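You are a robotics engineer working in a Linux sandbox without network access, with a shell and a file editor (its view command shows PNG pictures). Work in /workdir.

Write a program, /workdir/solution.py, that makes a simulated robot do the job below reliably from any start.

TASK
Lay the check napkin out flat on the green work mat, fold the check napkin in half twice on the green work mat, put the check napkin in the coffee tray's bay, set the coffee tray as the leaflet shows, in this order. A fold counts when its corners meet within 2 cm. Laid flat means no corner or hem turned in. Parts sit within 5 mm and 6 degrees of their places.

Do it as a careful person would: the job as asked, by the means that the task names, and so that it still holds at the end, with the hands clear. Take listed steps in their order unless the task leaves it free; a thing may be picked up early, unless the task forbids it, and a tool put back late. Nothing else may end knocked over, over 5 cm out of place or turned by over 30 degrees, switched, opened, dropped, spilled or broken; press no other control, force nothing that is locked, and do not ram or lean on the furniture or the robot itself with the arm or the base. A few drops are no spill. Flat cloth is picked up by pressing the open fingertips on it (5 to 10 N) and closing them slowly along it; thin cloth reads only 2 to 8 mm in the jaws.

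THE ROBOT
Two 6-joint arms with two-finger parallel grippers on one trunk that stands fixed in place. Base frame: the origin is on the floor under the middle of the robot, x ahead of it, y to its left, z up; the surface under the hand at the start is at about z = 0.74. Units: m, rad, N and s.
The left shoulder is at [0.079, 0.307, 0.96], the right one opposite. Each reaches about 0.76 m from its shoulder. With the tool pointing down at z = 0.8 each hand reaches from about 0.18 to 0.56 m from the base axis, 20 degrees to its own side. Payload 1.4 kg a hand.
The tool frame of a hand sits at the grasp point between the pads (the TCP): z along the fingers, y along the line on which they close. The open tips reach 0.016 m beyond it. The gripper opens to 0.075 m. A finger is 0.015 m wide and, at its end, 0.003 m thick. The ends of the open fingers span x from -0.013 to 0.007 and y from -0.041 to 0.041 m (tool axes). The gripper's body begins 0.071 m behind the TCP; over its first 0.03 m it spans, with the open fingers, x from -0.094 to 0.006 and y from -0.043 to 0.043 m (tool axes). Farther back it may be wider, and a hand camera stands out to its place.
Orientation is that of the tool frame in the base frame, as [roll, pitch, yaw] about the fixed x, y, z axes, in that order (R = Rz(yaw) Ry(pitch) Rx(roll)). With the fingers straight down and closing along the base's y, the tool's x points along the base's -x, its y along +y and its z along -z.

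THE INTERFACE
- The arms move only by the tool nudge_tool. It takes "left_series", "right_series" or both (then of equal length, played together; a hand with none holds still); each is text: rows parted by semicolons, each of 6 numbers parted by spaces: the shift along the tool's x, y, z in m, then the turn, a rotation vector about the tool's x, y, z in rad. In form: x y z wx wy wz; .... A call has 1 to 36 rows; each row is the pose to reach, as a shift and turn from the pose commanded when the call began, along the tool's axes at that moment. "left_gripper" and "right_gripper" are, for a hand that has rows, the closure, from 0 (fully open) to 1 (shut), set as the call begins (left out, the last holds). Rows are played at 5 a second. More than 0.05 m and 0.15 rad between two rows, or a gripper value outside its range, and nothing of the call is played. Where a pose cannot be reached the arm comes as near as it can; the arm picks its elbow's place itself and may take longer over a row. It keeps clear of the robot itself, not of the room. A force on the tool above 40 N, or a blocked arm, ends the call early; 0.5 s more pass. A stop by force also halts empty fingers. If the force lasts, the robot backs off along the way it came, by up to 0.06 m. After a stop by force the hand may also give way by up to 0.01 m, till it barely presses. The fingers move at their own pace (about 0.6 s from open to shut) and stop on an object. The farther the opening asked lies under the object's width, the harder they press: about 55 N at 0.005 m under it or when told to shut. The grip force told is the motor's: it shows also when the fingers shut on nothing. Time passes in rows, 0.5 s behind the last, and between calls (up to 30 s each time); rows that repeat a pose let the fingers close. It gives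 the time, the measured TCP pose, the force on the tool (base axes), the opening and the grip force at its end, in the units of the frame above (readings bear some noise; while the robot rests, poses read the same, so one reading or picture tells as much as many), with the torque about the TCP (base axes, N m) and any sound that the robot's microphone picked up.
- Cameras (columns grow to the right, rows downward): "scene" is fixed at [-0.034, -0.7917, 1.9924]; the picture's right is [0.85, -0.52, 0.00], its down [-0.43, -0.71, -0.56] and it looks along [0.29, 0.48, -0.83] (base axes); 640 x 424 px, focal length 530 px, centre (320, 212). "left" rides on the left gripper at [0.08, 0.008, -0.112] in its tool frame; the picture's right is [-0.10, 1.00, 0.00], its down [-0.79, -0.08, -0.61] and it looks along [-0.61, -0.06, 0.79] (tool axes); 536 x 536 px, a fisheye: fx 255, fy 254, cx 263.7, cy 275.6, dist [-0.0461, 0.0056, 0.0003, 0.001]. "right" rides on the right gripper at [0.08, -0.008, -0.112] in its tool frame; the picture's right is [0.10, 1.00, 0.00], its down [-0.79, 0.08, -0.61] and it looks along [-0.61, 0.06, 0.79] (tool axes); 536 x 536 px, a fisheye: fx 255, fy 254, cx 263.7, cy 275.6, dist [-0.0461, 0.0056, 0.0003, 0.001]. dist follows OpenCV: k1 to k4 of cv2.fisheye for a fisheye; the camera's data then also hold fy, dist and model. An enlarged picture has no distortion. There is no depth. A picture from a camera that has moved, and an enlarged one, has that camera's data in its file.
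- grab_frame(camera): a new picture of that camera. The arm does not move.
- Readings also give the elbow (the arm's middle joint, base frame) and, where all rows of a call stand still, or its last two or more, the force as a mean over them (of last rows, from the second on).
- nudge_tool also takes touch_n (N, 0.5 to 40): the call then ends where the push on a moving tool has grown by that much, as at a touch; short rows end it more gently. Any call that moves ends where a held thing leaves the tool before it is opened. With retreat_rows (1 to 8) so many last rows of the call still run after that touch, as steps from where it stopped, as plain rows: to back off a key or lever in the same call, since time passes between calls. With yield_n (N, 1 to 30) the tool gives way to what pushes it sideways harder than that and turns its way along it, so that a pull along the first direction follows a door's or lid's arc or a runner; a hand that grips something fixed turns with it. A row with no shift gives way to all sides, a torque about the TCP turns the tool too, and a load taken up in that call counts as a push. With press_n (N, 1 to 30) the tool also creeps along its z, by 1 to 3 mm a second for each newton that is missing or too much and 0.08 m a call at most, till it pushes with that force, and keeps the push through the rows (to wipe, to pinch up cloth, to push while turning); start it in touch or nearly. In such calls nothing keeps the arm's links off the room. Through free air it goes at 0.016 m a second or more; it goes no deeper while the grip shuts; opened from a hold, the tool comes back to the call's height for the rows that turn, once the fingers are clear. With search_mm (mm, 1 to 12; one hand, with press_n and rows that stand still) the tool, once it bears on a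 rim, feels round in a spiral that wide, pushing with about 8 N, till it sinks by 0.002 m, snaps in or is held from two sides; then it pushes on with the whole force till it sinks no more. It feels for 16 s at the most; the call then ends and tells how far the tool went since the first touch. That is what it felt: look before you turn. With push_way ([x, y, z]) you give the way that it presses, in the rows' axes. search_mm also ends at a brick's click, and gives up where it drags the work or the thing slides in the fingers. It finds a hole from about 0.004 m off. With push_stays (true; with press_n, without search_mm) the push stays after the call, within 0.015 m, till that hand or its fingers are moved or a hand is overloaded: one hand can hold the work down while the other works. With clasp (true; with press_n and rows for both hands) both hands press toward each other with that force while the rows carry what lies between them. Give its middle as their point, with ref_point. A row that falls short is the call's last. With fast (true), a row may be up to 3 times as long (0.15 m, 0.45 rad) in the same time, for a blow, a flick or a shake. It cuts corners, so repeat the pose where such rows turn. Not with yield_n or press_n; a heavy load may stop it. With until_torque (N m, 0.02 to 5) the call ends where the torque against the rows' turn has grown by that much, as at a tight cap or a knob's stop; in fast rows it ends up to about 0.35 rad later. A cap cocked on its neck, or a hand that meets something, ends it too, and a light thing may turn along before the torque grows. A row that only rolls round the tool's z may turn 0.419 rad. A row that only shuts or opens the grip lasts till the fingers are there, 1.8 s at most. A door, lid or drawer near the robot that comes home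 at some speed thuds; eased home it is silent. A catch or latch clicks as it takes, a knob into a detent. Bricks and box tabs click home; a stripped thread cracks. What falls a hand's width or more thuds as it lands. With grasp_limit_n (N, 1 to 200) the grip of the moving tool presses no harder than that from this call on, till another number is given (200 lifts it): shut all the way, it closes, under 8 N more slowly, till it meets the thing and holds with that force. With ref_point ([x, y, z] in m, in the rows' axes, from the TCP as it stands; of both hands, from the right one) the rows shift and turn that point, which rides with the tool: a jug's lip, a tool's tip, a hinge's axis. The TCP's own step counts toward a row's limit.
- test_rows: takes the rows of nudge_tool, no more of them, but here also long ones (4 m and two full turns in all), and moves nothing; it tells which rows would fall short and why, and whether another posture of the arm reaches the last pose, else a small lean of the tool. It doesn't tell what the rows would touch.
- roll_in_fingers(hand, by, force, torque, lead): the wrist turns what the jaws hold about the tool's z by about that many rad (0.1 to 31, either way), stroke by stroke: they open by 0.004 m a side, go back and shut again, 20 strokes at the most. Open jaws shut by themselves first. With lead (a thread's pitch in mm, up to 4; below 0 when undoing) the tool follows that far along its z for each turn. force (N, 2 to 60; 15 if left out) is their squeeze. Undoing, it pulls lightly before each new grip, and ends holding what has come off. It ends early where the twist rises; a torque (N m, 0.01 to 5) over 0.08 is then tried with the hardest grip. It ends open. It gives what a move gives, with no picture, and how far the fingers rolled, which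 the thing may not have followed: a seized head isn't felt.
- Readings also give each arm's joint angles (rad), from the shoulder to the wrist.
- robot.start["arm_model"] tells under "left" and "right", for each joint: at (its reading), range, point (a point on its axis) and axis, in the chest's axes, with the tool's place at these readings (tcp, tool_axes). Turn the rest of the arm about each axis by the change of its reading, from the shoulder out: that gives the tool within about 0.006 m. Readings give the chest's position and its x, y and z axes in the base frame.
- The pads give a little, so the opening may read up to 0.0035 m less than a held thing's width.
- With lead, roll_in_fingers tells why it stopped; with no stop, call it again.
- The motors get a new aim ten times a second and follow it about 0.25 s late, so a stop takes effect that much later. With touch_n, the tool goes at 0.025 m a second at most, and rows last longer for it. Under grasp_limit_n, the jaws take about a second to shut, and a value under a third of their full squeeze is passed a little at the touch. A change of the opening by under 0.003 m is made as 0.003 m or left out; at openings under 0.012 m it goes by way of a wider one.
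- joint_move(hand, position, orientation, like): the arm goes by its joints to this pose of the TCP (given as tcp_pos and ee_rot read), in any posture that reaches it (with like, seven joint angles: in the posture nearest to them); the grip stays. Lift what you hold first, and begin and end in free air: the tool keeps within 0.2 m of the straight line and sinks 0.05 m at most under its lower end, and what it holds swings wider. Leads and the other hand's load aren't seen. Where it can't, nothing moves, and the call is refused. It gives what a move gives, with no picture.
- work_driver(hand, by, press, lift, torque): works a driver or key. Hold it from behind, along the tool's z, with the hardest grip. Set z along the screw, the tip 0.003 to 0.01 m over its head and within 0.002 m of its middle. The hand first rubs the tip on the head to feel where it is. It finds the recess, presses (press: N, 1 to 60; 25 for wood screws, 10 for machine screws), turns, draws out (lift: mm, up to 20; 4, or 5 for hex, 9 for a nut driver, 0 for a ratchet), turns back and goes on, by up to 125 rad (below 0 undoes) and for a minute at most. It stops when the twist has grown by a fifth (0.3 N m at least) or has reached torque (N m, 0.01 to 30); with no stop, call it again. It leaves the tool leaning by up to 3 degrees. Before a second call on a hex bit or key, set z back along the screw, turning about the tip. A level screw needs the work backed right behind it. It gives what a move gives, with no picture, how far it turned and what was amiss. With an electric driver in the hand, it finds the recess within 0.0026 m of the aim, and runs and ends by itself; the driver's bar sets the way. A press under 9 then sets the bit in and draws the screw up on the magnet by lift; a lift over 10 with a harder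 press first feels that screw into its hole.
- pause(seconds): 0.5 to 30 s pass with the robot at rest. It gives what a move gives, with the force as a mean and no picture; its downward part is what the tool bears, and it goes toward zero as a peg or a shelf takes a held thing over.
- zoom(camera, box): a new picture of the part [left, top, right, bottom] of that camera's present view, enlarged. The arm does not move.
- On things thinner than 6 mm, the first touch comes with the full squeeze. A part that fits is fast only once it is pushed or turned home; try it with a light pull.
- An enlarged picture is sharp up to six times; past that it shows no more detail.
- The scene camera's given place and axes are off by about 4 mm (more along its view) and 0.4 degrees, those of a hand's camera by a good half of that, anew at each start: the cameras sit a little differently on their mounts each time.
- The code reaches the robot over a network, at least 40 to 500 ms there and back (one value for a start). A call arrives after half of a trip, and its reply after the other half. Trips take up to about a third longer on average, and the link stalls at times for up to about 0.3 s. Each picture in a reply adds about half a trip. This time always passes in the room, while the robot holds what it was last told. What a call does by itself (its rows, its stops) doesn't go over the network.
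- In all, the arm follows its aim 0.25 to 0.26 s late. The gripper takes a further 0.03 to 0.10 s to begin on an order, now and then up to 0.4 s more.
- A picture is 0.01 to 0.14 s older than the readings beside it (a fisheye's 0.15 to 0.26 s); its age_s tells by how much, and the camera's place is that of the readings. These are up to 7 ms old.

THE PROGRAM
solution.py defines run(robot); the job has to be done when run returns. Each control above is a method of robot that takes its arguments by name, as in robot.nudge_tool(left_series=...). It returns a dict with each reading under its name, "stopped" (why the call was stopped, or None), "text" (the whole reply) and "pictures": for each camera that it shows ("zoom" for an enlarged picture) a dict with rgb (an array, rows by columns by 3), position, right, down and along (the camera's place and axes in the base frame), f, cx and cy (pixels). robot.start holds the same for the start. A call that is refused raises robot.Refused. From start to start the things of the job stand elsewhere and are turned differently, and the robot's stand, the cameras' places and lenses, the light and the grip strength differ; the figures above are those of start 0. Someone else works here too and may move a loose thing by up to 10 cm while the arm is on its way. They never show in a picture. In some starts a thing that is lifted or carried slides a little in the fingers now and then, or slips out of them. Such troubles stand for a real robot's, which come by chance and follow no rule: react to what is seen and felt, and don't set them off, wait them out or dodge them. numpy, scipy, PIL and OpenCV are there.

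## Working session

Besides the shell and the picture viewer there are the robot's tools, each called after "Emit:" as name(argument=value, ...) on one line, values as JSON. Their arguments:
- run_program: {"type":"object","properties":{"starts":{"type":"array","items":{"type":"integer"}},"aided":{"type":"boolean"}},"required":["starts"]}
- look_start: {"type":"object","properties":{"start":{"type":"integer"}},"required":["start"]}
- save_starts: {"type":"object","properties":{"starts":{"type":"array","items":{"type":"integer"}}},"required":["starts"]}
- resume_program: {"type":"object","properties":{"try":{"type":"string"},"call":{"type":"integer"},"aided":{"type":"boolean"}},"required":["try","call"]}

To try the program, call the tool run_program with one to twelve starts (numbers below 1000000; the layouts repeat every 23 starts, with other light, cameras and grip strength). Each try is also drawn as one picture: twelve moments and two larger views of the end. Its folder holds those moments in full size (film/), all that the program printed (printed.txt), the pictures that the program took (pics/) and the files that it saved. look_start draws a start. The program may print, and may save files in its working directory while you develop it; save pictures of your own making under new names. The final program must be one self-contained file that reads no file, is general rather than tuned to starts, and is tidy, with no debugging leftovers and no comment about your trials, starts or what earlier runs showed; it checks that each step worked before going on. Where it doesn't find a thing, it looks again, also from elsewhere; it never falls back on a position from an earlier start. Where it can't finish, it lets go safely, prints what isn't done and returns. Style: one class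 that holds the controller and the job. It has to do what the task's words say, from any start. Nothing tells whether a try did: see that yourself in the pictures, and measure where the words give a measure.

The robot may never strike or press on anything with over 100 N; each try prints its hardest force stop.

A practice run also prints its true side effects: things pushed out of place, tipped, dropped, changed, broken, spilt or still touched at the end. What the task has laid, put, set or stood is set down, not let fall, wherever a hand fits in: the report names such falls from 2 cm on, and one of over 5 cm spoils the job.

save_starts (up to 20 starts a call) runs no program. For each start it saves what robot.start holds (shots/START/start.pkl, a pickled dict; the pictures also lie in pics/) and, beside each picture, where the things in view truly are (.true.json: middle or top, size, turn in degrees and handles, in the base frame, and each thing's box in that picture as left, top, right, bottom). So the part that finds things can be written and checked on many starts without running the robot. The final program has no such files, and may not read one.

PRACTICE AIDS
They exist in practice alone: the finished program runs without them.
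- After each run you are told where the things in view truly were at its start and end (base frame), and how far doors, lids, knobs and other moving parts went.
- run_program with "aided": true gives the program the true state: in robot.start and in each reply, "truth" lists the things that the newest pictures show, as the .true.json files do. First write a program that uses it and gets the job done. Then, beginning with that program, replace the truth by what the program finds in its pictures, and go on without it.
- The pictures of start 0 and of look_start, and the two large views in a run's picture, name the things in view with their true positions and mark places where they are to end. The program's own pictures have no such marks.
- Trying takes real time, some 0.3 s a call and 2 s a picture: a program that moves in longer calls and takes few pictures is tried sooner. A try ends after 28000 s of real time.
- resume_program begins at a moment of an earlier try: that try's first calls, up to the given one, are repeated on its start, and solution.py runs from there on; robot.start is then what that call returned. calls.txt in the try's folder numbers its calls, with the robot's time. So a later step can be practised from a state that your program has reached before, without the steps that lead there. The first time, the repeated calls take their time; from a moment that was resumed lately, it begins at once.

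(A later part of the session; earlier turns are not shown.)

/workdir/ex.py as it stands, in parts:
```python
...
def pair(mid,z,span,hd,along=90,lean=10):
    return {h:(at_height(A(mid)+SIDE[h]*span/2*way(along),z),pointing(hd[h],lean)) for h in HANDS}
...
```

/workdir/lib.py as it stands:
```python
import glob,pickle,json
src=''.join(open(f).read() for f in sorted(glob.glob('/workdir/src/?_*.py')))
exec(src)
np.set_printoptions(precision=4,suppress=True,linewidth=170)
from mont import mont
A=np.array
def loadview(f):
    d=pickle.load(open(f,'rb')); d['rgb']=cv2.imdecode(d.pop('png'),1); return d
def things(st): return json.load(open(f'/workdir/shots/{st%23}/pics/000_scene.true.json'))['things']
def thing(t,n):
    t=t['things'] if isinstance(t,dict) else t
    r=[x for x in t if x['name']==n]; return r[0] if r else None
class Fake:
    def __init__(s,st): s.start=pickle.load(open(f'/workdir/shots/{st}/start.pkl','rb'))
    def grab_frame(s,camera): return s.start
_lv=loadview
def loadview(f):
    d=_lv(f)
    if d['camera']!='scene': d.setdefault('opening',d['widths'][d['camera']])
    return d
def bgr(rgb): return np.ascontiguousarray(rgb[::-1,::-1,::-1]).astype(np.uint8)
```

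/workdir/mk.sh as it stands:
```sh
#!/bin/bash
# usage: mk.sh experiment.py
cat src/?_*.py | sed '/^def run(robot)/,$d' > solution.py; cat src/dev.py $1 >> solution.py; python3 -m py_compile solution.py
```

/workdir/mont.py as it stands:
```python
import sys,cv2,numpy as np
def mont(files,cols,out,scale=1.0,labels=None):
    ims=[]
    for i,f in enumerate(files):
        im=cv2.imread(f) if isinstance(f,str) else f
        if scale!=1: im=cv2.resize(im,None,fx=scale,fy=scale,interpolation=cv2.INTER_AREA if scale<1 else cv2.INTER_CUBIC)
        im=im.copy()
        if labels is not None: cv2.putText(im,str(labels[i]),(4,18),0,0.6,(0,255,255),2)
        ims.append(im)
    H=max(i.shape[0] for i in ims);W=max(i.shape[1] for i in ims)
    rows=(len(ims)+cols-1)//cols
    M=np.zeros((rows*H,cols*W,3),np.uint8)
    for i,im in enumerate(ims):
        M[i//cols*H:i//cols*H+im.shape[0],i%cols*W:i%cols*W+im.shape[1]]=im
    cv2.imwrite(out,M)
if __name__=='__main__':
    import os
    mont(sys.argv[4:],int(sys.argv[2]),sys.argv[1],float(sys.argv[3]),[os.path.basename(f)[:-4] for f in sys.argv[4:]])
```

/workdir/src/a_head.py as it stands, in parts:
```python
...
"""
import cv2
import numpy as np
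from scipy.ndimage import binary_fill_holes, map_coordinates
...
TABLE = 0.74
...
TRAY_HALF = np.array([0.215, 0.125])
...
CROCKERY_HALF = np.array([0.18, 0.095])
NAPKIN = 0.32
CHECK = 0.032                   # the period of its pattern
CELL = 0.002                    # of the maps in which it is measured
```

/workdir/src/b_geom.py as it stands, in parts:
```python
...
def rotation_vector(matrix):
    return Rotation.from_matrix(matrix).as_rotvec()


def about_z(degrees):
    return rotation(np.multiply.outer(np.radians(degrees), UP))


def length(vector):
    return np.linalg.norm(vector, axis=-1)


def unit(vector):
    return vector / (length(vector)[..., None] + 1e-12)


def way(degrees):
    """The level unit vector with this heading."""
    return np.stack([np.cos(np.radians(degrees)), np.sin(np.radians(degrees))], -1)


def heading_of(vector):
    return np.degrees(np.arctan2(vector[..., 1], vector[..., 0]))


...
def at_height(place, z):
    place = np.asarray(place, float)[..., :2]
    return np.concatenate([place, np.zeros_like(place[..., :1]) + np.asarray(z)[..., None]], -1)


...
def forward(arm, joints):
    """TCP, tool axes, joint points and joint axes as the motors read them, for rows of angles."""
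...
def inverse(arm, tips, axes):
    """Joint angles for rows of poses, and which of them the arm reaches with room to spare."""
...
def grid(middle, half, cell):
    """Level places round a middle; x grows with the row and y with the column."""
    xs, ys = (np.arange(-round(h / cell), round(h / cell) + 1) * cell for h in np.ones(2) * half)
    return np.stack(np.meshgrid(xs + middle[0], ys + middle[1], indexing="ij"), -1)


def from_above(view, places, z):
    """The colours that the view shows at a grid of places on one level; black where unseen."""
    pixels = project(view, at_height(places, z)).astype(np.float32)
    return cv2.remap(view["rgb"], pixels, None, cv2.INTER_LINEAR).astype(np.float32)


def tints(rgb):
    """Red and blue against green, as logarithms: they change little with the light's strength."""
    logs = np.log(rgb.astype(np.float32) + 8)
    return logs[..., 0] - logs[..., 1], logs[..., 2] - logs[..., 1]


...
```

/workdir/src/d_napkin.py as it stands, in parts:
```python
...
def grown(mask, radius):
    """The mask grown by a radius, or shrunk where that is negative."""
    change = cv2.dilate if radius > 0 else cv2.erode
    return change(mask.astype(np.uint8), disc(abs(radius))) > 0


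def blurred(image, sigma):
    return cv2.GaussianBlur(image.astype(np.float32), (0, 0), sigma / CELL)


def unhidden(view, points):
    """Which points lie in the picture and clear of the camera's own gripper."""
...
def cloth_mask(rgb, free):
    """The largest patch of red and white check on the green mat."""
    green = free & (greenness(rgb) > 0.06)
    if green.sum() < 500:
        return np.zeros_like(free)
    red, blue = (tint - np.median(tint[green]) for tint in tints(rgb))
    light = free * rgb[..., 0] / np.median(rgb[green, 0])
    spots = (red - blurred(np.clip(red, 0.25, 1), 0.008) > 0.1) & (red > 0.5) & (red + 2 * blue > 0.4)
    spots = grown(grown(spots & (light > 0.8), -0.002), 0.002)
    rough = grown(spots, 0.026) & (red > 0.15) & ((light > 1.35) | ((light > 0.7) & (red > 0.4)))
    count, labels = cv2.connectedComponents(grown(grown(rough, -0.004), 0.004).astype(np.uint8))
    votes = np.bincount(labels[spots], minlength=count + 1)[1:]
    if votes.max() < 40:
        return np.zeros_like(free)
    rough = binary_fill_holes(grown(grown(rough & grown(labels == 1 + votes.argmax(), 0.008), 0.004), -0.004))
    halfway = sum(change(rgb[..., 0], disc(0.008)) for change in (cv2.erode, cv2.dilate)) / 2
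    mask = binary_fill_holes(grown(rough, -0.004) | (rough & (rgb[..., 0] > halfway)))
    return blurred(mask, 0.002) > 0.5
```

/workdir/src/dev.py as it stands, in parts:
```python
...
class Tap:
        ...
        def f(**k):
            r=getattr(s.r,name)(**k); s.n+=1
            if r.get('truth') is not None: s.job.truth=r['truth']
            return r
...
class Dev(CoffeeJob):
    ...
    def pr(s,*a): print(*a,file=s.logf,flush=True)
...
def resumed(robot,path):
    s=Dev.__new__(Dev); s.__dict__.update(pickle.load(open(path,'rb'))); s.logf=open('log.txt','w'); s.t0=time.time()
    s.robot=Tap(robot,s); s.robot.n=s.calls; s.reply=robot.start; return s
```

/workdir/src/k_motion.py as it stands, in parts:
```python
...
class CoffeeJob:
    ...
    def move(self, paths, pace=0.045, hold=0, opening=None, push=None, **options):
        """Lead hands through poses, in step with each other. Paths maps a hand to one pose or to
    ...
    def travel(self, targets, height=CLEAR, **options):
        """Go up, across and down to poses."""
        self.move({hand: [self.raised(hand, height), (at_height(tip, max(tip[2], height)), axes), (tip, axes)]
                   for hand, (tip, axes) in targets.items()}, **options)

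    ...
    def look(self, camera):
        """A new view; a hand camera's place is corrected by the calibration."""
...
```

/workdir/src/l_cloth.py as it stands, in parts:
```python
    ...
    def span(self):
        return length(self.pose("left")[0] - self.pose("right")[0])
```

View /workdir/v/a.png

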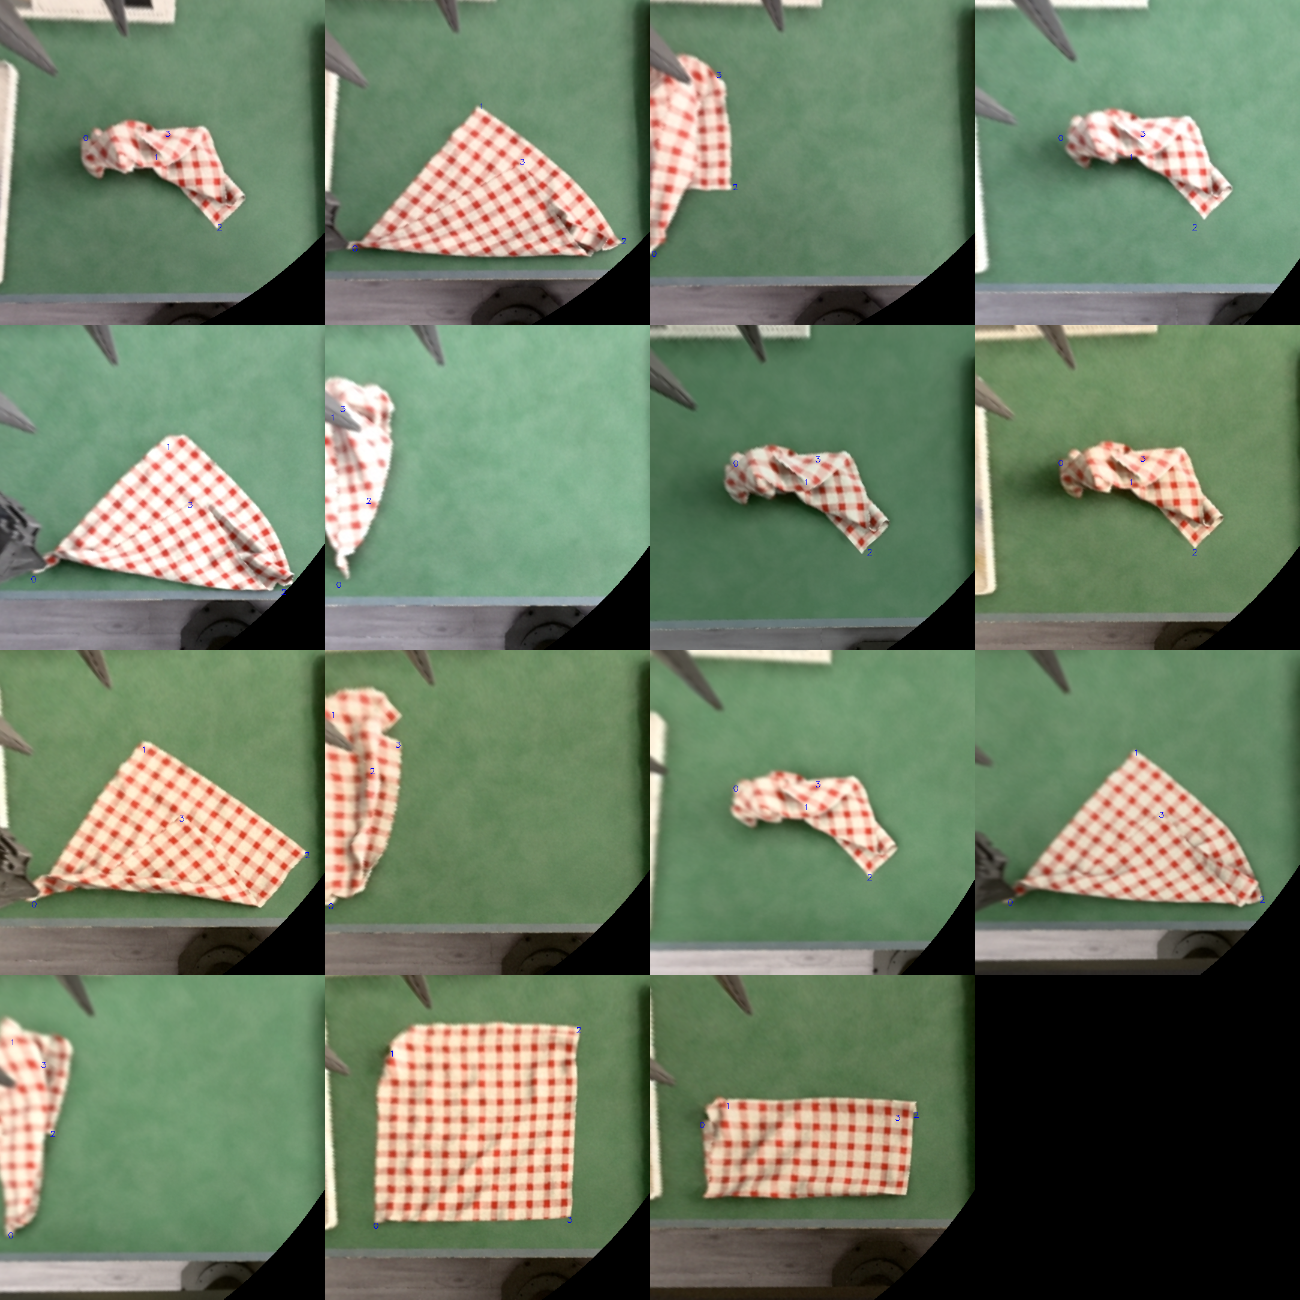

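```bash
cd /workdir && sed -n '/^def resumed/,$p' runs/009_start19/solution.py | tail -n +4; grep -n "^def run" -A40 runs/009_start19/solution.py | tail -42; grep -E "NAP|DIST|SPAN" runs/009_start19/log.txt | head -20; tail -12 runs/013_start19/log.txt
```

```text
def grip(j,hand,place,d,kind='ridge'):
    h=heading_of(d)
    hs=[(h,0),(h+180,10)] if kind=='ridge' else [(h+90,0),(h-90,0)]
    hs+=[(a+s*k,c+k) for a,c in hs for s in(1,-1) for k in(15,30,45)]
    st=j.stance(hand,place,hs); j.pr('GRIP',hand,place.round(3),round(h),st); return (place,*st)
def taut(j,x,z,start,y=None,turn=45):
    for w in np.arange(start,0.5,0.02):
        j.move(j.pair(x,z,w/2,y,turn),pace=0.03); j.pr('SPAN %.3f %.3f'%(w,j.span()))
        if w-j.span()>0.022: break
    return j.span()
def lay(j,xn,L,half,y=None,turn=45,run=0.36,zend=0.008,lean=10):
    P=[j.pair(xn+run,TABLE+L+0.01,half,y,turn),j.pair(xn+run-0.02,TABLE+L-0.03,half,y,turn),j.pair(xn+0.10,TABLE+0.07,half,y,turn,lean),j.pair(xn+0.02,TABLE+0.02,half,y,turn,lean),j.pair(xn,TABLE+zend,half,y,turn,lean)]
    j.move(P[0],hold=2); j.move({h:[p[h] for p in P[1:]] for h in HANDS},pace=0.035)
def run(robot):
    j=Dev(robot)
    j.survey()
    low=placed(j.crockery,CROCKERY_HALF*A([[1,-1],[-1,-1]]))[:,1].min()
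    yc=j.middle=min(0.02,low-0.25); xn=j.xn=j.mat_edge+0.045
    j.slide_tray(A([j.mat_edge+0.24,yc-0.42,0.]))
    n=j.thing('check napkin'); m=A(n['centre']); C=j.top('right',m[:2],'heap'); j.save('heap')
    d0=unit((m-C[0])[:2])
    G={'left':grip(j,'left',C[0][:2]+0.02*d0,d0),'right':grip(j,'right',C[2][:2]+0.05*way(-44)+0.012*way(46),way(46))}
    j.pr('HOLD',j.pinch(G))
    j.travel(j.pair(xn+0.2,1.04,0.14),height=0.9)
    w=taut(j,xn+0.2,1.04,0.34); j.nap('hang')
    lay(j,xn,0.25,w/2-0.005,run=0.33)
    j.jaws({'right':0.04}); C=j.top('right',[xn+0.14,yc],'tri'); j.save('tri')
    D=unit((C[2]-C[0])[:2]); k=max((1,3),key=lambda i:abs(D[0]*(C[i]-C[0])[1]-D[1]*(C[i]-C[0])[0]))
    d=unit(((C[0]+C[2])/2-C[k])[:2])
    j.pr('HOLD',j.pinch({'right':grip(j,'right',C[k][:2]+0.02*d,d)}))
    j.travel(j.pair(xn+0.2,1.1,0.12),height=0.9)
    w=taut(j,xn+0.2,1.1,0.27); j.nap('hang2'); j.look('scene')
    lay(j,xn,0.32,w/2)
    j.jaws({'right':0.04,'left':0.04}); j.travel({'left':j.parked('left')})
    C=j.top('right',[xn+0.15,yc],'flat'); j.save('flat')
759:def run(robot):
760-    j=Dev(robot)
761-    j.survey()
762-    low=placed(j.crockery,CROCKERY_HALF*A([[1,-1],[-1,-1]]))[:,1].min()
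763-    yc=j.middle=min(0.02,low-0.25); xn=j.xn=j.mat_edge+0.045
764-    j.slide_tray(A([j.mat_edge+0.24,yc-0.42,0.]))
765-    n=j.thing('check napkin'); m=A(n['centre']); C=j.top('right',m[:2],'heap'); j.save('heap')
766-    d0=unit((m-C[0])[:2])
767-    G={'left':grip(j,'left',C[0][:2]+0.02*d0,d0),'right':grip(j,'right',C[2][:2]+0.05*way(-44)+0.012*way(46),way(46))}
768-    j.pr('HOLD',j.pinch(G))
769-    j.travel(j.pair(xn+0.2,1.04,0.14),height=0.9)
770-    w=taut(j,xn+0.2,1.04,0.34); j.nap('hang')
771-    lay(j,xn,0.25,w/2-0.005,run=0.33)
772-    j.jaws({'right':0.04}); C=j.top('right',[xn+0.14,yc],'tri'); j.save('tri')
773-    D=unit((C[2]-C[0])[:2]); k=max((1,3),key=lambda i:abs(D[0]*(C[i]-C[0])[1]-D[1]*(C[i]-C[0])[0]))
774-    d=unit(((C[0]+C[2])/2-C[k])[:2])
775-    j.pr('HOLD',j.pinch({'right':grip(j,'right',C[k][:2]+0.02*d,d)}))
776-    j.travel(j.pair(xn+0.2,1.1,0.12),height=0.9)
777-    w=taut(j,xn+0.2,1.1,0.27); j.nap('hang2'); j.look('scene')
778-    lay(j,xn,0.32,w/2)
779-    j.jaws({'right':0.04,'left':0.04}); j.travel({'left':j.parked('left')})
780-    C=j.top('right',[xn+0.15,yc],'flat'); j.save('flat')
NAP heap [[0.52, 0.163, 0.743], [0.489, 0.046, 0.74], [0.372, -0.06, 0.741], [0.527, 0.026, 0.751]] 0.2 0.816
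SPAN 0.340 0.340
SPAN 0.360 0.360
SPAN 0.380 0.376
SPAN 0.400 0.389
SPAN 0.420 0.401
SPAN 0.440 0.412
NAP hang [[0.491, 0.236, 1.038], [0.516, 0.027, 0.803], [0.491, -0.208, 0.942], [0.517, -0.024, 0.935]] 0.12 1.067
NAP tri [[0.293, 0.233, 0.755], [0.551, 0.051, 0.748], [0.375, -0.221, 0.741], [0.436, -0.012, 0.742]] 0.62 0.772
SPAN 0.270 0.270
SPAN 0.290 0.290
SPAN 0.310 0.311
SPAN 0.330 0.331
SPAN 0.350 0.350
SPAN 0.370 0.371
SPAN 0.390 0.391
SPAN 0.410 0.411
SPAN 0.430 0.432
SPAN 0.450 0.450
SPAN 0.470 0.470
  seq<lay c66 t 128.0 148 l [0.308 0.162 0.747] err [ 1. -1.  1.] F [2.1, -0.4, -0.7] w 0.0018 35.5
  seq<lay c66 t 128.0 148 r [ 0.316 -0.118  0.751] err [9. 5. 5.] F [1.4, -0.3, 1.3] w 0.0018 59.4
  jaws<release c67 t 129.3 154 l [0.308 0.162 0.747] err [ 1. -1.  1.] F [1.3, 0.4, -1.3] w 0.0398 0.1
  jaws<release c67 t 129.3 154 r [ 0.312 -0.12   0.75 ] err [5. 3. 4.] F [-0.5, -0.6, 0.5] w 0.0398 0.0
  release<run c68 t 130.7 157 l [0.306 0.163 0.856] err [-1.  0.  1.] F [0.4, 0.1, -1.3] w 0.0398 0.2
  release<run c68 t 130.7 157 r [ 0.308 -0.125  0.855] err [ 0. -2.  0.] F [0.0, 0.6, -0.7] w 0.0398 0.0
  show<run c69 t 134.9 162 l [0.256 0.437 0.968] err [-0. -0. -2.] F [-0.4, 0.1, -0.7] w 0.0398 0.0
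  top<show c70 t 137.7 165 r [ 0.318 -0.063  1.038] err [-1. -1. -2.] F [-1.1, -2.1, -1.7] w 0.0398 0.2
  view 14 right top
NAP fold1 [[0.427, 0.203, 0.741], [0.459, 0.161, 0.741], [0.444, -0.153, 0.741], [0.439, -0.122, 0.741]] 0.49 0.758
SAVED fold1 call 71 clock 137.7
DIST fold1 [(1, 0, 0.053), (2, 0, 0.356), (2, 1, 0.314), (3, 0, 0.325), (3, 1, 0.284), (3, 2, 0.031)]
```

```bash
cd /workdir && cat ex.py - > e6.py <<'E'
def test(j,P):
    o={}
    for h,(tip,axes) in P.items():
        arm=j.arms[h]; q,ok=inverse(arm,tip,axes)
        if not ok[0]: return 'IK '+h
        tcp,ax=forward(arm,q)[:2]; s,f=arm['aim']
        o[h+'_series']=' '.join('%.5f'%v for v in np.r_[(tcp[0]-s)@f,rotation_vector(f.T@ax[0])])
    return j.robot.test_rows(**o)['text'].replace('\n',' | ')[:260]
def run(robot):
    j=resumed(robot,'/workdir/runs/013_start19/state_flat.pkl')
    for th in (0,-30):
        j.travel(pair([0.45,0],0.88,0.3,{'left':-90+th,'right':90+th},90+th,20))
        for s in(0.128,0.11):
            for lean in(10,20,25,30):
                j.pr('T',th,s,lean,test(j,pair([0.45,0],0.80,s,{'left':-90+th,'right':90+th},90+th,lean)))
    j.travel(pair([0.45,0],0.88,0.3,{'left':-90,'right':90},90,25))
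    for s in(0.2,0.16,0.14,0.128,0.11):
        try: j.move(pair([0.45,0],0.88,s,{'left':-90,'right':90},90,25),pace=0.02); j.look('scene'); j.pr('T real',s,j.span())
        except Trouble as e: j.pr('T',s,e); break
    j.look('left')
E
./mk.sh e6.py
```

```text
(no output)
```

Emit:
resume_program(try="013_start19", call=57, aided=true)

```text
start 19: the program ran to its end; ended at 132 s after 30 calls; force stops 0; side effects: none; picture: runs/015_start19/film.png
truly, at the start (base frame, m): check napkin middle [0.481, 0.035, 0.763], its own corners [[0.52, 0.163, 0.743], [0.489, 0.046, 0.74], [0.372, -0.06, 0.741], [0.527, 0.026, 0.751]], 20% lying open; coffee tray's bay top [0.449, -0.318, 0.746], turned -87.0 degrees; coffee tray middle [0.544, -0.313, 0.75], turned -87.0 degrees; blue coffee beaker middle [0.341, 0.409, 0.771], turned -86.0 degrees; blue coffee beaker middle [0.431, 0.329, 0.771], turned -86.0 degrees; cream pourer middle [0.516, 0.335, 0.778], turned -86.0 degrees; small tumbler middle [0.511, 0.42, 0.782], turned -86.0 degrees; small tumbler middle [0.601, 0.34, 0.782], turned -86.0 degrees; yellow sugar pot middle [0.426, 0.414, 0.77], turned -86.0 degrees; sugar pot lid middle [0.347, 0.324, 0.759], turned -86.0 degrees; crockery tray middle [0.471, 0.375, 0.746], turned -86.0 degrees
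truly, at the end (base frame, m): check napkin middle [0.475, 0.038, 0.742], its own corners [[0.309, 0.206, 0.743], [0.596, 0.179, 0.748], [0.635, -0.132, 0.741], [0.319, -0.117, 0.741]], 93% lying open; green work mat top [0.52, 0.05, 0.74], turned 0.0 degrees; coffee tray's bay top [0.403, -0.396, 0.746], turned -89.0 degrees; coffee tray middle [0.498, -0.394, 0.75], turned -89.0 degrees; blue coffee beaker middle [0.341, 0.409, 0.771], turned -86.0 degrees; blue coffee beaker middle [0.431, 0.329, 0.771], turned -86.0 degrees; cream pourer middle [0.516, 0.335, 0.778], turned -86.0 degrees; small tumbler middle [0.511, 0.42, 0.782], turned -86.0 degrees; small tumbler middle [0.601, 0.34, 0.782], turned -86.0 degrees; yellow sugar pot middle [0.426, 0.414, 0.77], turned -86.0 degrees; sugar pot lid middle [0.347, 0.324, 0.759], turned -86.0 degrees; crockery tray middle [0.471, 0.375, 0.746], turned -86.0 degrees; coffee tray leaflet middle [0.817, 0.218, 0.873], turned -87.0 degrees
```

```bash
cd /workdir && grep -E "^T|TROUB" runs/015_start19/log.txt | cut -c1-330; ls runs/015_start19/pics; python3 mont.py v/a.png 2 1 $(ls runs/015_start19/pics/*.png | tail -2)
```

```text
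T 0 0.128 10 left hand would fall short: row 1 (row 1: the arm would meet the other arm; short by 0.011 m and 0.017 rad; another posture of the arm reaches the last pose) | right hand would fall short: row 1 (row 1: the arm would meet the other arm; short by 0.011 m and 0.
T 0 0.128 20 every row is in reach
T 0 0.128 25 every row is in reach
T 0 0.128 30 every row is in reach
T 0 0.11 10 left hand would fall short: row 1 (row 1: the arm would meet the other arm; short by 0.03 m and 0.052 rad; another posture of the arm reaches the last pose) | right hand would fall short: row 1 (row 1: the arm would meet the other arm; short by 0.019 m and 0.0
T 0 0.11 20 every row is in reach
T 0 0.11 25 every row is in reach
T 0 0.11 30 every row is in reach
T -30 0.128 10 every row is in reach
T -30 0.128 20 every row is in reach
T -30 0.128 25 every row is in reach
T -30 0.128 30 every row is in reach
T -30 0.11 10 left hand would fall short: row 1 (row 1: the arm would meet the other arm; short by 0.02 m and 0.035 rad; another posture of the arm reaches the last pose) | right hand would fall short: row 1 (row 1: the arm would meet the other arm; short by 0.011 m and 0.0
T -30 0.11 20 every row is in reach
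T -30 0.11 25 every row is in reach
T -30 0.11 30 every row is in reach
T real 0.2 0.19975099761669954
T real 0.16 0.16084270329821487
T real 0.14 0.13974517990016405
T real 0.128 0.1281760587851992
T real 0.11 0.11325280787970206
078_right.json
078_right.png
101_scene.json
101_scene.png
103_scene.json
103_scene.png
105_scene.json
105_scene.png
107_scene.json
107_scene.png
109_scene.json
109_scene.png
110_left.json
110_left.png
```

View /workdir/v/a.png

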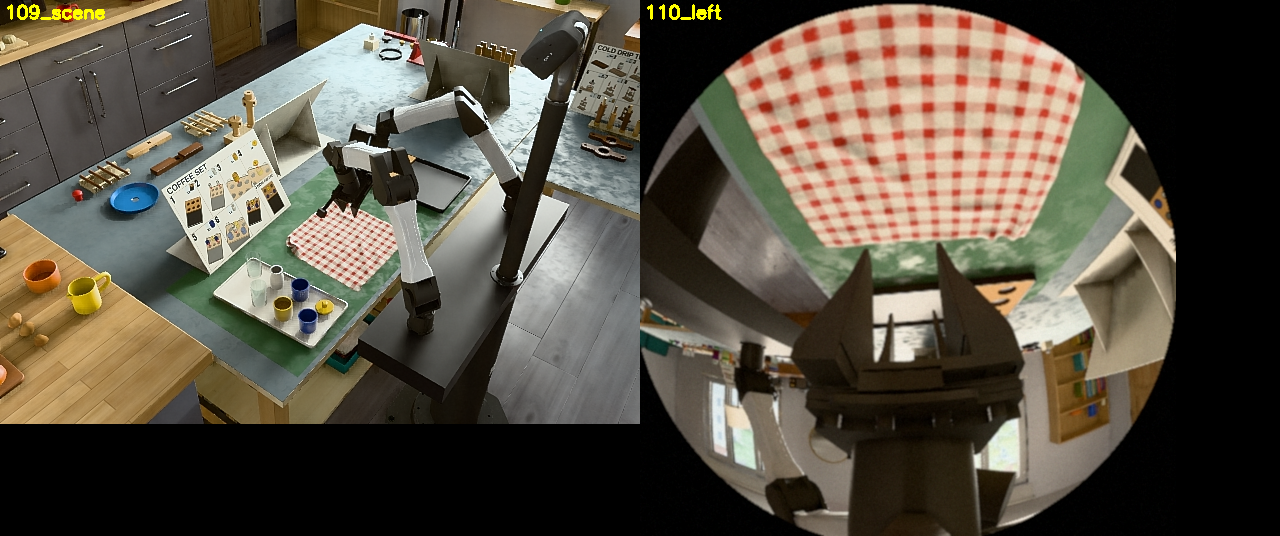

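```bash
cd /workdir; python3 - <<'E'
from lib import *
for d in ['008_start12','008_start15','009_start0','009_start11']:
    for f in sorted(glob.glob(f'runs/{d}/view*.pkl')):
        v=loadview(f); n=thing(v['truth'],'check napkin') if v['truth'] else None
        if v['camera']!='scene' and n: print(f,v['camera'],v['by'],v['position'].round(2),n['centre'],n['lies_open'])
E
```

```text
runs/008_start12/view002.pkl right survey [ 0.35 -0.39  1.07] [0.377, 0.035, 0.762] 0.21
runs/008_start12/view003.pkl right survey [ 0.31 -0.22  1.01] [0.377, 0.035, 0.762] 0.21
runs/008_start12/view004.pkl left survey [0.25 0.07 1.06] [0.377, 0.035, 0.762] 0.21
runs/008_start12/view005.pkl left survey [0.29 0.12 0.99] [0.377, 0.035, 0.762] 0.21
runs/008_start12/view006.pkl left survey [0.27 0.09 1.12] [0.377, 0.035, 0.762] 0.21
runs/008_start12/view007.pkl left survey [0.26 0.1  1.04] [0.377, 0.035, 0.762] 0.21
runs/008_start12/view008.pkl left survey [0.32 0.11 1.13] [0.377, 0.035, 0.762] 0.21
runs/008_start15/view002.pkl right survey [ 0.35 -0.39  1.07] [0.48, 0.036, 0.766] 0.2
runs/008_start15/view003.pkl right survey [ 0.34 -0.21  1.  ] [0.48, 0.036, 0.766] 0.2
runs/008_start15/view004.pkl left survey [0.28 0.11 1.04] [0.48, 0.036, 0.766] 0.2
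runs/008_start15/view005.pkl left survey [0.32 0.17 0.98] [0.48, 0.036, 0.766] 0.2
runs/008_start15/view006.pkl left survey [0.3  0.15 1.1 ] [0.48, 0.036, 0.766] 0.2
runs/008_start15/view007.pkl left survey [0.3  0.15 1.04] [0.48, 0.036, 0.766] 0.2
runs/008_start15/view008.pkl left survey [0.35 0.18 1.11] [0.48, 0.036, 0.766] 0.2
runs/009_start0/view002.pkl right survey [ 0.36 -0.34  1.12] [0.481, -0.065, 0.763] 0.2
runs/009_start0/view003.pkl right survey [ 0.35 -0.28  1.06] [0.481, -0.065, 0.763] 0.2
runs/009_start0/view004.pkl left survey [0.24 0.08 1.08] [0.481, -0.065, 0.763] 0.2
runs/009_start0/view005.pkl left survey [0.29 0.13 1.02] [0.481, -0.065, 0.763] 0.2
runs/009_start0/view006.pkl left survey [0.2  0.29 1.12] [0.481, -0.065, 0.763] 0.2
runs/009_start0/view007.pkl right slide_tray [ 0.4  -0.27  0.94] [0.481, -0.065, 0.763] 0.2
runs/009_start0/view008.pkl right find_tray [ 0.34 -0.4   1.05] [0.481, -0.065, 0.763] 0.2
runs/009_start0/view009.pkl right top [ 0.28 -0.19  1.13] [0.481, -0.065, 0.763] 0.2
runs/009_start0/view010.pkl right top [ 0.24 -0.2   1.13] [0.36, -0.084, 0.744] 0.55
runs/009_start0/view012.pkl right top [ 0.25 -0.19  1.13] [0.49, 0.146, 0.755] 0.3
runs/009_start11/view002.pkl right survey [ 0.36 -0.3   1.12] [0.481, 0.135, 0.763] 0.2
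runs/009_start11/view003.pkl right survey [ 0.35 -0.23  1.06] [0.481, 0.135, 0.763] 0.2
runs/009_start11/view004.pkl left survey [0.26 0.09 1.09] [0.481, 0.135, 0.763] 0.2
runs/009_start11/view005.pkl left survey [0.3  0.15 1.03] [0.481, 0.135, 0.763] 0.2
runs/009_start11/view006.pkl left survey [0.2  0.29 1.12] [0.481, 0.135, 0.763] 0.2
runs/009_start11/view007.pkl right slide_tray [ 0.36 -0.36  0.94] [0.481, 0.135, 0.763] 0.2
runs/009_start11/view008.pkl right find_tray [ 0.36 -0.36  1.05] [0.481, 0.135, 0.763] 0.2
runs/009_start11/view009.pkl right top [ 0.27 -0.09  1.12] [0.481, 0.135, 0.763] 0.2
runs/009_start11/view010.pkl right top [ 0.27 -0.14  1.13] [0.35, 0.007, 0.745] 0.54
runs/009_start11/view012.pkl right top [ 0.28 -0.13  1.13] [0.496, 0.248, 0.755] 0.24
```

```bash
cd /workdir && python3 - <<'E'
s=open('src/d_napkin.py').read()
s=s.replace("spots & (light > 0.8)","spots & (light > 0.55)").replace("((light > 0.7) & (red > 0.4))","((light > 0.5) & (red > 0.3))")
s+='''


def within(pose, half, places):
    """Which places lie in a rectangle of these half sides."""
    return (np.abs((places - pose[:2]) @ about_z(pose[2])[:2, :2]) < half).all(-1)


def weave_of(rgb, mask, places):
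    """A complex field: its angle is four times the weave's heading, its size tells how plain
    the check is there (near one where the cloth lies flat)."""
    weight = blurred(mask, 0.016) + 1e-3
    red = tints(rgb)[0]
    red = mask * (red - blurred(mask * red, 0.016) / weight)
    headings = np.arange(0, 180, 7.5)
    phases = [2 * np.pi / CHECK * places @ way(heading) for heading in headings]
    waves = np.array([np.hypot(blurred(red * np.cos(p), 0.016), blurred(red * np.sin(p), 0.016)) for p in phases])
    pairs = waves[:12] * waves[12:]
    field = np.tensordot(np.exp(4j * np.radians(headings[:12])), pairs, 1)
    return field / (0.55 * blurred(red ** 2, 0.016) * weight + 1e-6)


def read_napkin(view, middle, off_limits, half=0.29):
    """What a view shows of the napkin round a place, or None. Off_limits lists rectangles."""
    places = grid(middle, half, CELL)
    rgb = from_above(view, places, TABLE + 0.002)
    free = unhidden(view, at_height(places, TABLE))
    for pose, sides in off_limits:
        free &= ~within(pose, sides, places)
    mask = cloth_mask(rgb, free) & free
    contours = cv2.findContours(mask.astype(np.uint8), cv2.RETR_EXTERNAL, cv2.CHAIN_APPROX_NONE)[0]
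    if mask.sum() * CELL ** 2 < 0.003:
        return None
    cells = max(contours, key=len)[:, 0, ::-1]
    free[[0, -1]] = free[:, [0, -1]] = False
    return {"places": places, "rgb": rgb, "free": free, "mask": mask, "outline": places[tuple(cells.T)],
            "cut": grown(~free, 0.004)[tuple(cells.T)], "middle": places[mask].mean(0),
            "area": mask.sum() * (CELL / NAPKIN) ** 2, "weave": weave_of(rgb, mask, places),
            "depth": cv2.distanceTransform(mask.astype(np.uint8), cv2.DIST_L2, 5) * CELL - CELL / 2}


def looked_up(napkin, name, places):
    """The values of one of the napkin's maps at places."""
    cells = np.rint((places - napkin["places"][0, 0]) / CELL).astype(int)
    return napkin[name][tuple(np.moveaxis(np.clip(cells, 0, len(napkin["mask"]) - 1), -1, 0))]


def tips_of(napkin):
    """The outline's outer vertices, anticlockwise."""
    hull = cv2.convexHull(napkin["outline"].astype(np.float32))
    return cv2.approxPolyDP(hull, 0.007, True)[:, 0].astype(float)


def hems_of(napkin):
    """Long stretches of the outline that run with the weave, as (worth, one end, other end);
    the cloth lies to the left on the way from one end to the other."""
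    tips, hems = tips_of(napkin), []
    for start, end in permutations(tips, 2):
        span, along = length(end - start), unit(end - start)
        inward = along @ about_z(-90)[:2, :2]
        bulge = -((napkin["outline"] - start) @ inward).min()
        if 0.55 * NAPKIN < span < 1.08 * NAPKIN and bulge < 0.03:
            weave = looked_up(napkin, "weave", np.linspace(start, end, 14)[2:-2] + 0.025 * inward)
            fit = (weave / np.maximum(np.abs(weave), 0.6) * np.exp(-4j * np.radians(heading_of(along)))).real.mean()
            if fit > 0.4:
                hems.append((span + 0.1 * fit - 1.5 * bulge, start, end))
    return sorted(hems, key=lambda hem: -hem[0])
'''
open('src/d_napkin.py','w').write(s)
s=open('src/a_head.py').read()
s=s.replace('import cv2\n','from itertools import permutations\n\nimport cv2\n')
open('src/a_head.py','w').write(s)
E
cat >> lib.py <<'E'
def limits(v):
    out=[]
    for n,h in(('coffee tray',TRAY_HALF),('crockery tray',CROCKERY_HALF)):
        t=thing(v['truth'],n) if v.get('truth') else None
        if t: out.append((A([*t['centre'][:2],t['yaw']+90]),h+0.008))
    return out
def draw(n,k=1.5):
    rgb=n['rgb'].copy(); rgb[~n['free']]*=0.5; im=cv2.resize(bgr(rgb),None,fx=k,fy=k); top=n['places'][-1,-1]
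    px=lambda p:tuple(int(x) for x in np.rint(((top-A(p)[:2])[::-1]/CELL+.5)*k-.5))
    return im,px
E
cat > t14.py <<'E'
from lib import *
import sys,time
ims=[]
for f in sys.argv[1:]:
    v=loadview('runs/'+f.replace(':','/view')+'.pkl'); t=thing(v['truth'],'check napkin'); t0=time.time()
    n=read_napkin(v,t['centre'][:2],limits(v)); im,px=draw(n)
    cv2.polylines(im,[A([px(p) for p in n['outline']])],True,(255,0,0),1)
    for p in n['places'][::14,::14].reshape(-1,2):
        if looked_up(n,'mask',p):
            w=looked_up(n,'weave',p); a=np.degrees(np.angle(w))/4
            for b in(a,a+90): cv2.line(im,px(p-0.008*abs(w)*way(b)),px(p+0.008*abs(w)*way(b)),(0,0,0),1)
    for p in tips_of(n): cv2.circle(im,px(p),3,(0,255,255),1)
    H=hems_of(n)
    for i,(s,a,b) in enumerate(H[:3]): cv2.line(im,px(a),px(b),[(255,0,255),(255,255,0),(0,128,255)][i],1)
    print(f,'area %.2f'%n['area'],t['lies_open'],'cut',n['cut'].sum(),'weave %.2f'%np.median(abs(n['weave'][n['mask']])),[round(h[0],3) for h in H[:4]],'%.2fs'%(time.time()-t0))
    ims.append(im[50:-50,20:-20])
mont(ims,4,'v/a.png')
E
python3 t14.py 008_start12:006 008_start15:008 009_start0:009 009_start11:009 009_start0:010 009_start11:010 009_start19:010 009_start5:010 013_start19:012 013_start19:014 009_start0:012 009_start11:006
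```

```text
008_start12:006 area 0.19 0.21 cut 79 weave 0.26 [] 0.31s
008_start15:008 area 0.10 0.2 cut 45 weave 0.41 [] 0.27s
009_start0:009 area 0.22 0.2 cut 0 weave 0.30 [] 0.26s
009_start11:009 area 0.23 0.2 cut 0 weave 0.34 [] 0.25s
009_start0:010 area 0.60 0.55 cut 0 weave 0.62 [np.float64(0.404), np.float64(0.352), np.float64(0.26)] 0.25s
009_start11:010 area 0.59 0.54 cut 6 weave 0.67 [np.float64(0.37), np.float64(0.365), np.float64(0.363), np.float64(0.354)] 0.26s
009_start19:010 area 0.67 0.62 cut 0 weave 0.77 [np.float64(0.413), np.float64(0.399), np.float64(0.395), np.float64(0.307)] 0.25s
009_start5:010 area 0.58 0.54 cut 0 weave 0.66 [np.float64(0.387), np.float64(0.372), np.float64(0.286)] 0.25s
013_start19:012 area 1.03 0.93 cut 6 weave 0.83 [np.float64(0.414), np.float64(0.408), np.float64(0.372), np.float64(0.368)] 0.26s
013_start19:014 area 0.54 0.49 cut 0 weave 0.81 [np.float64(0.421), np.float64(0.414)] 0.25s
009_start0:012 area 0.20 0.3 cut 131 weave 0.76 [np.float64(0.331), np.float64(0.316), np.float64(0.297)] 0.25s
009_start11:006 area 0.21 0.2 cut 0 weave 0.35 [] 0.24s
```

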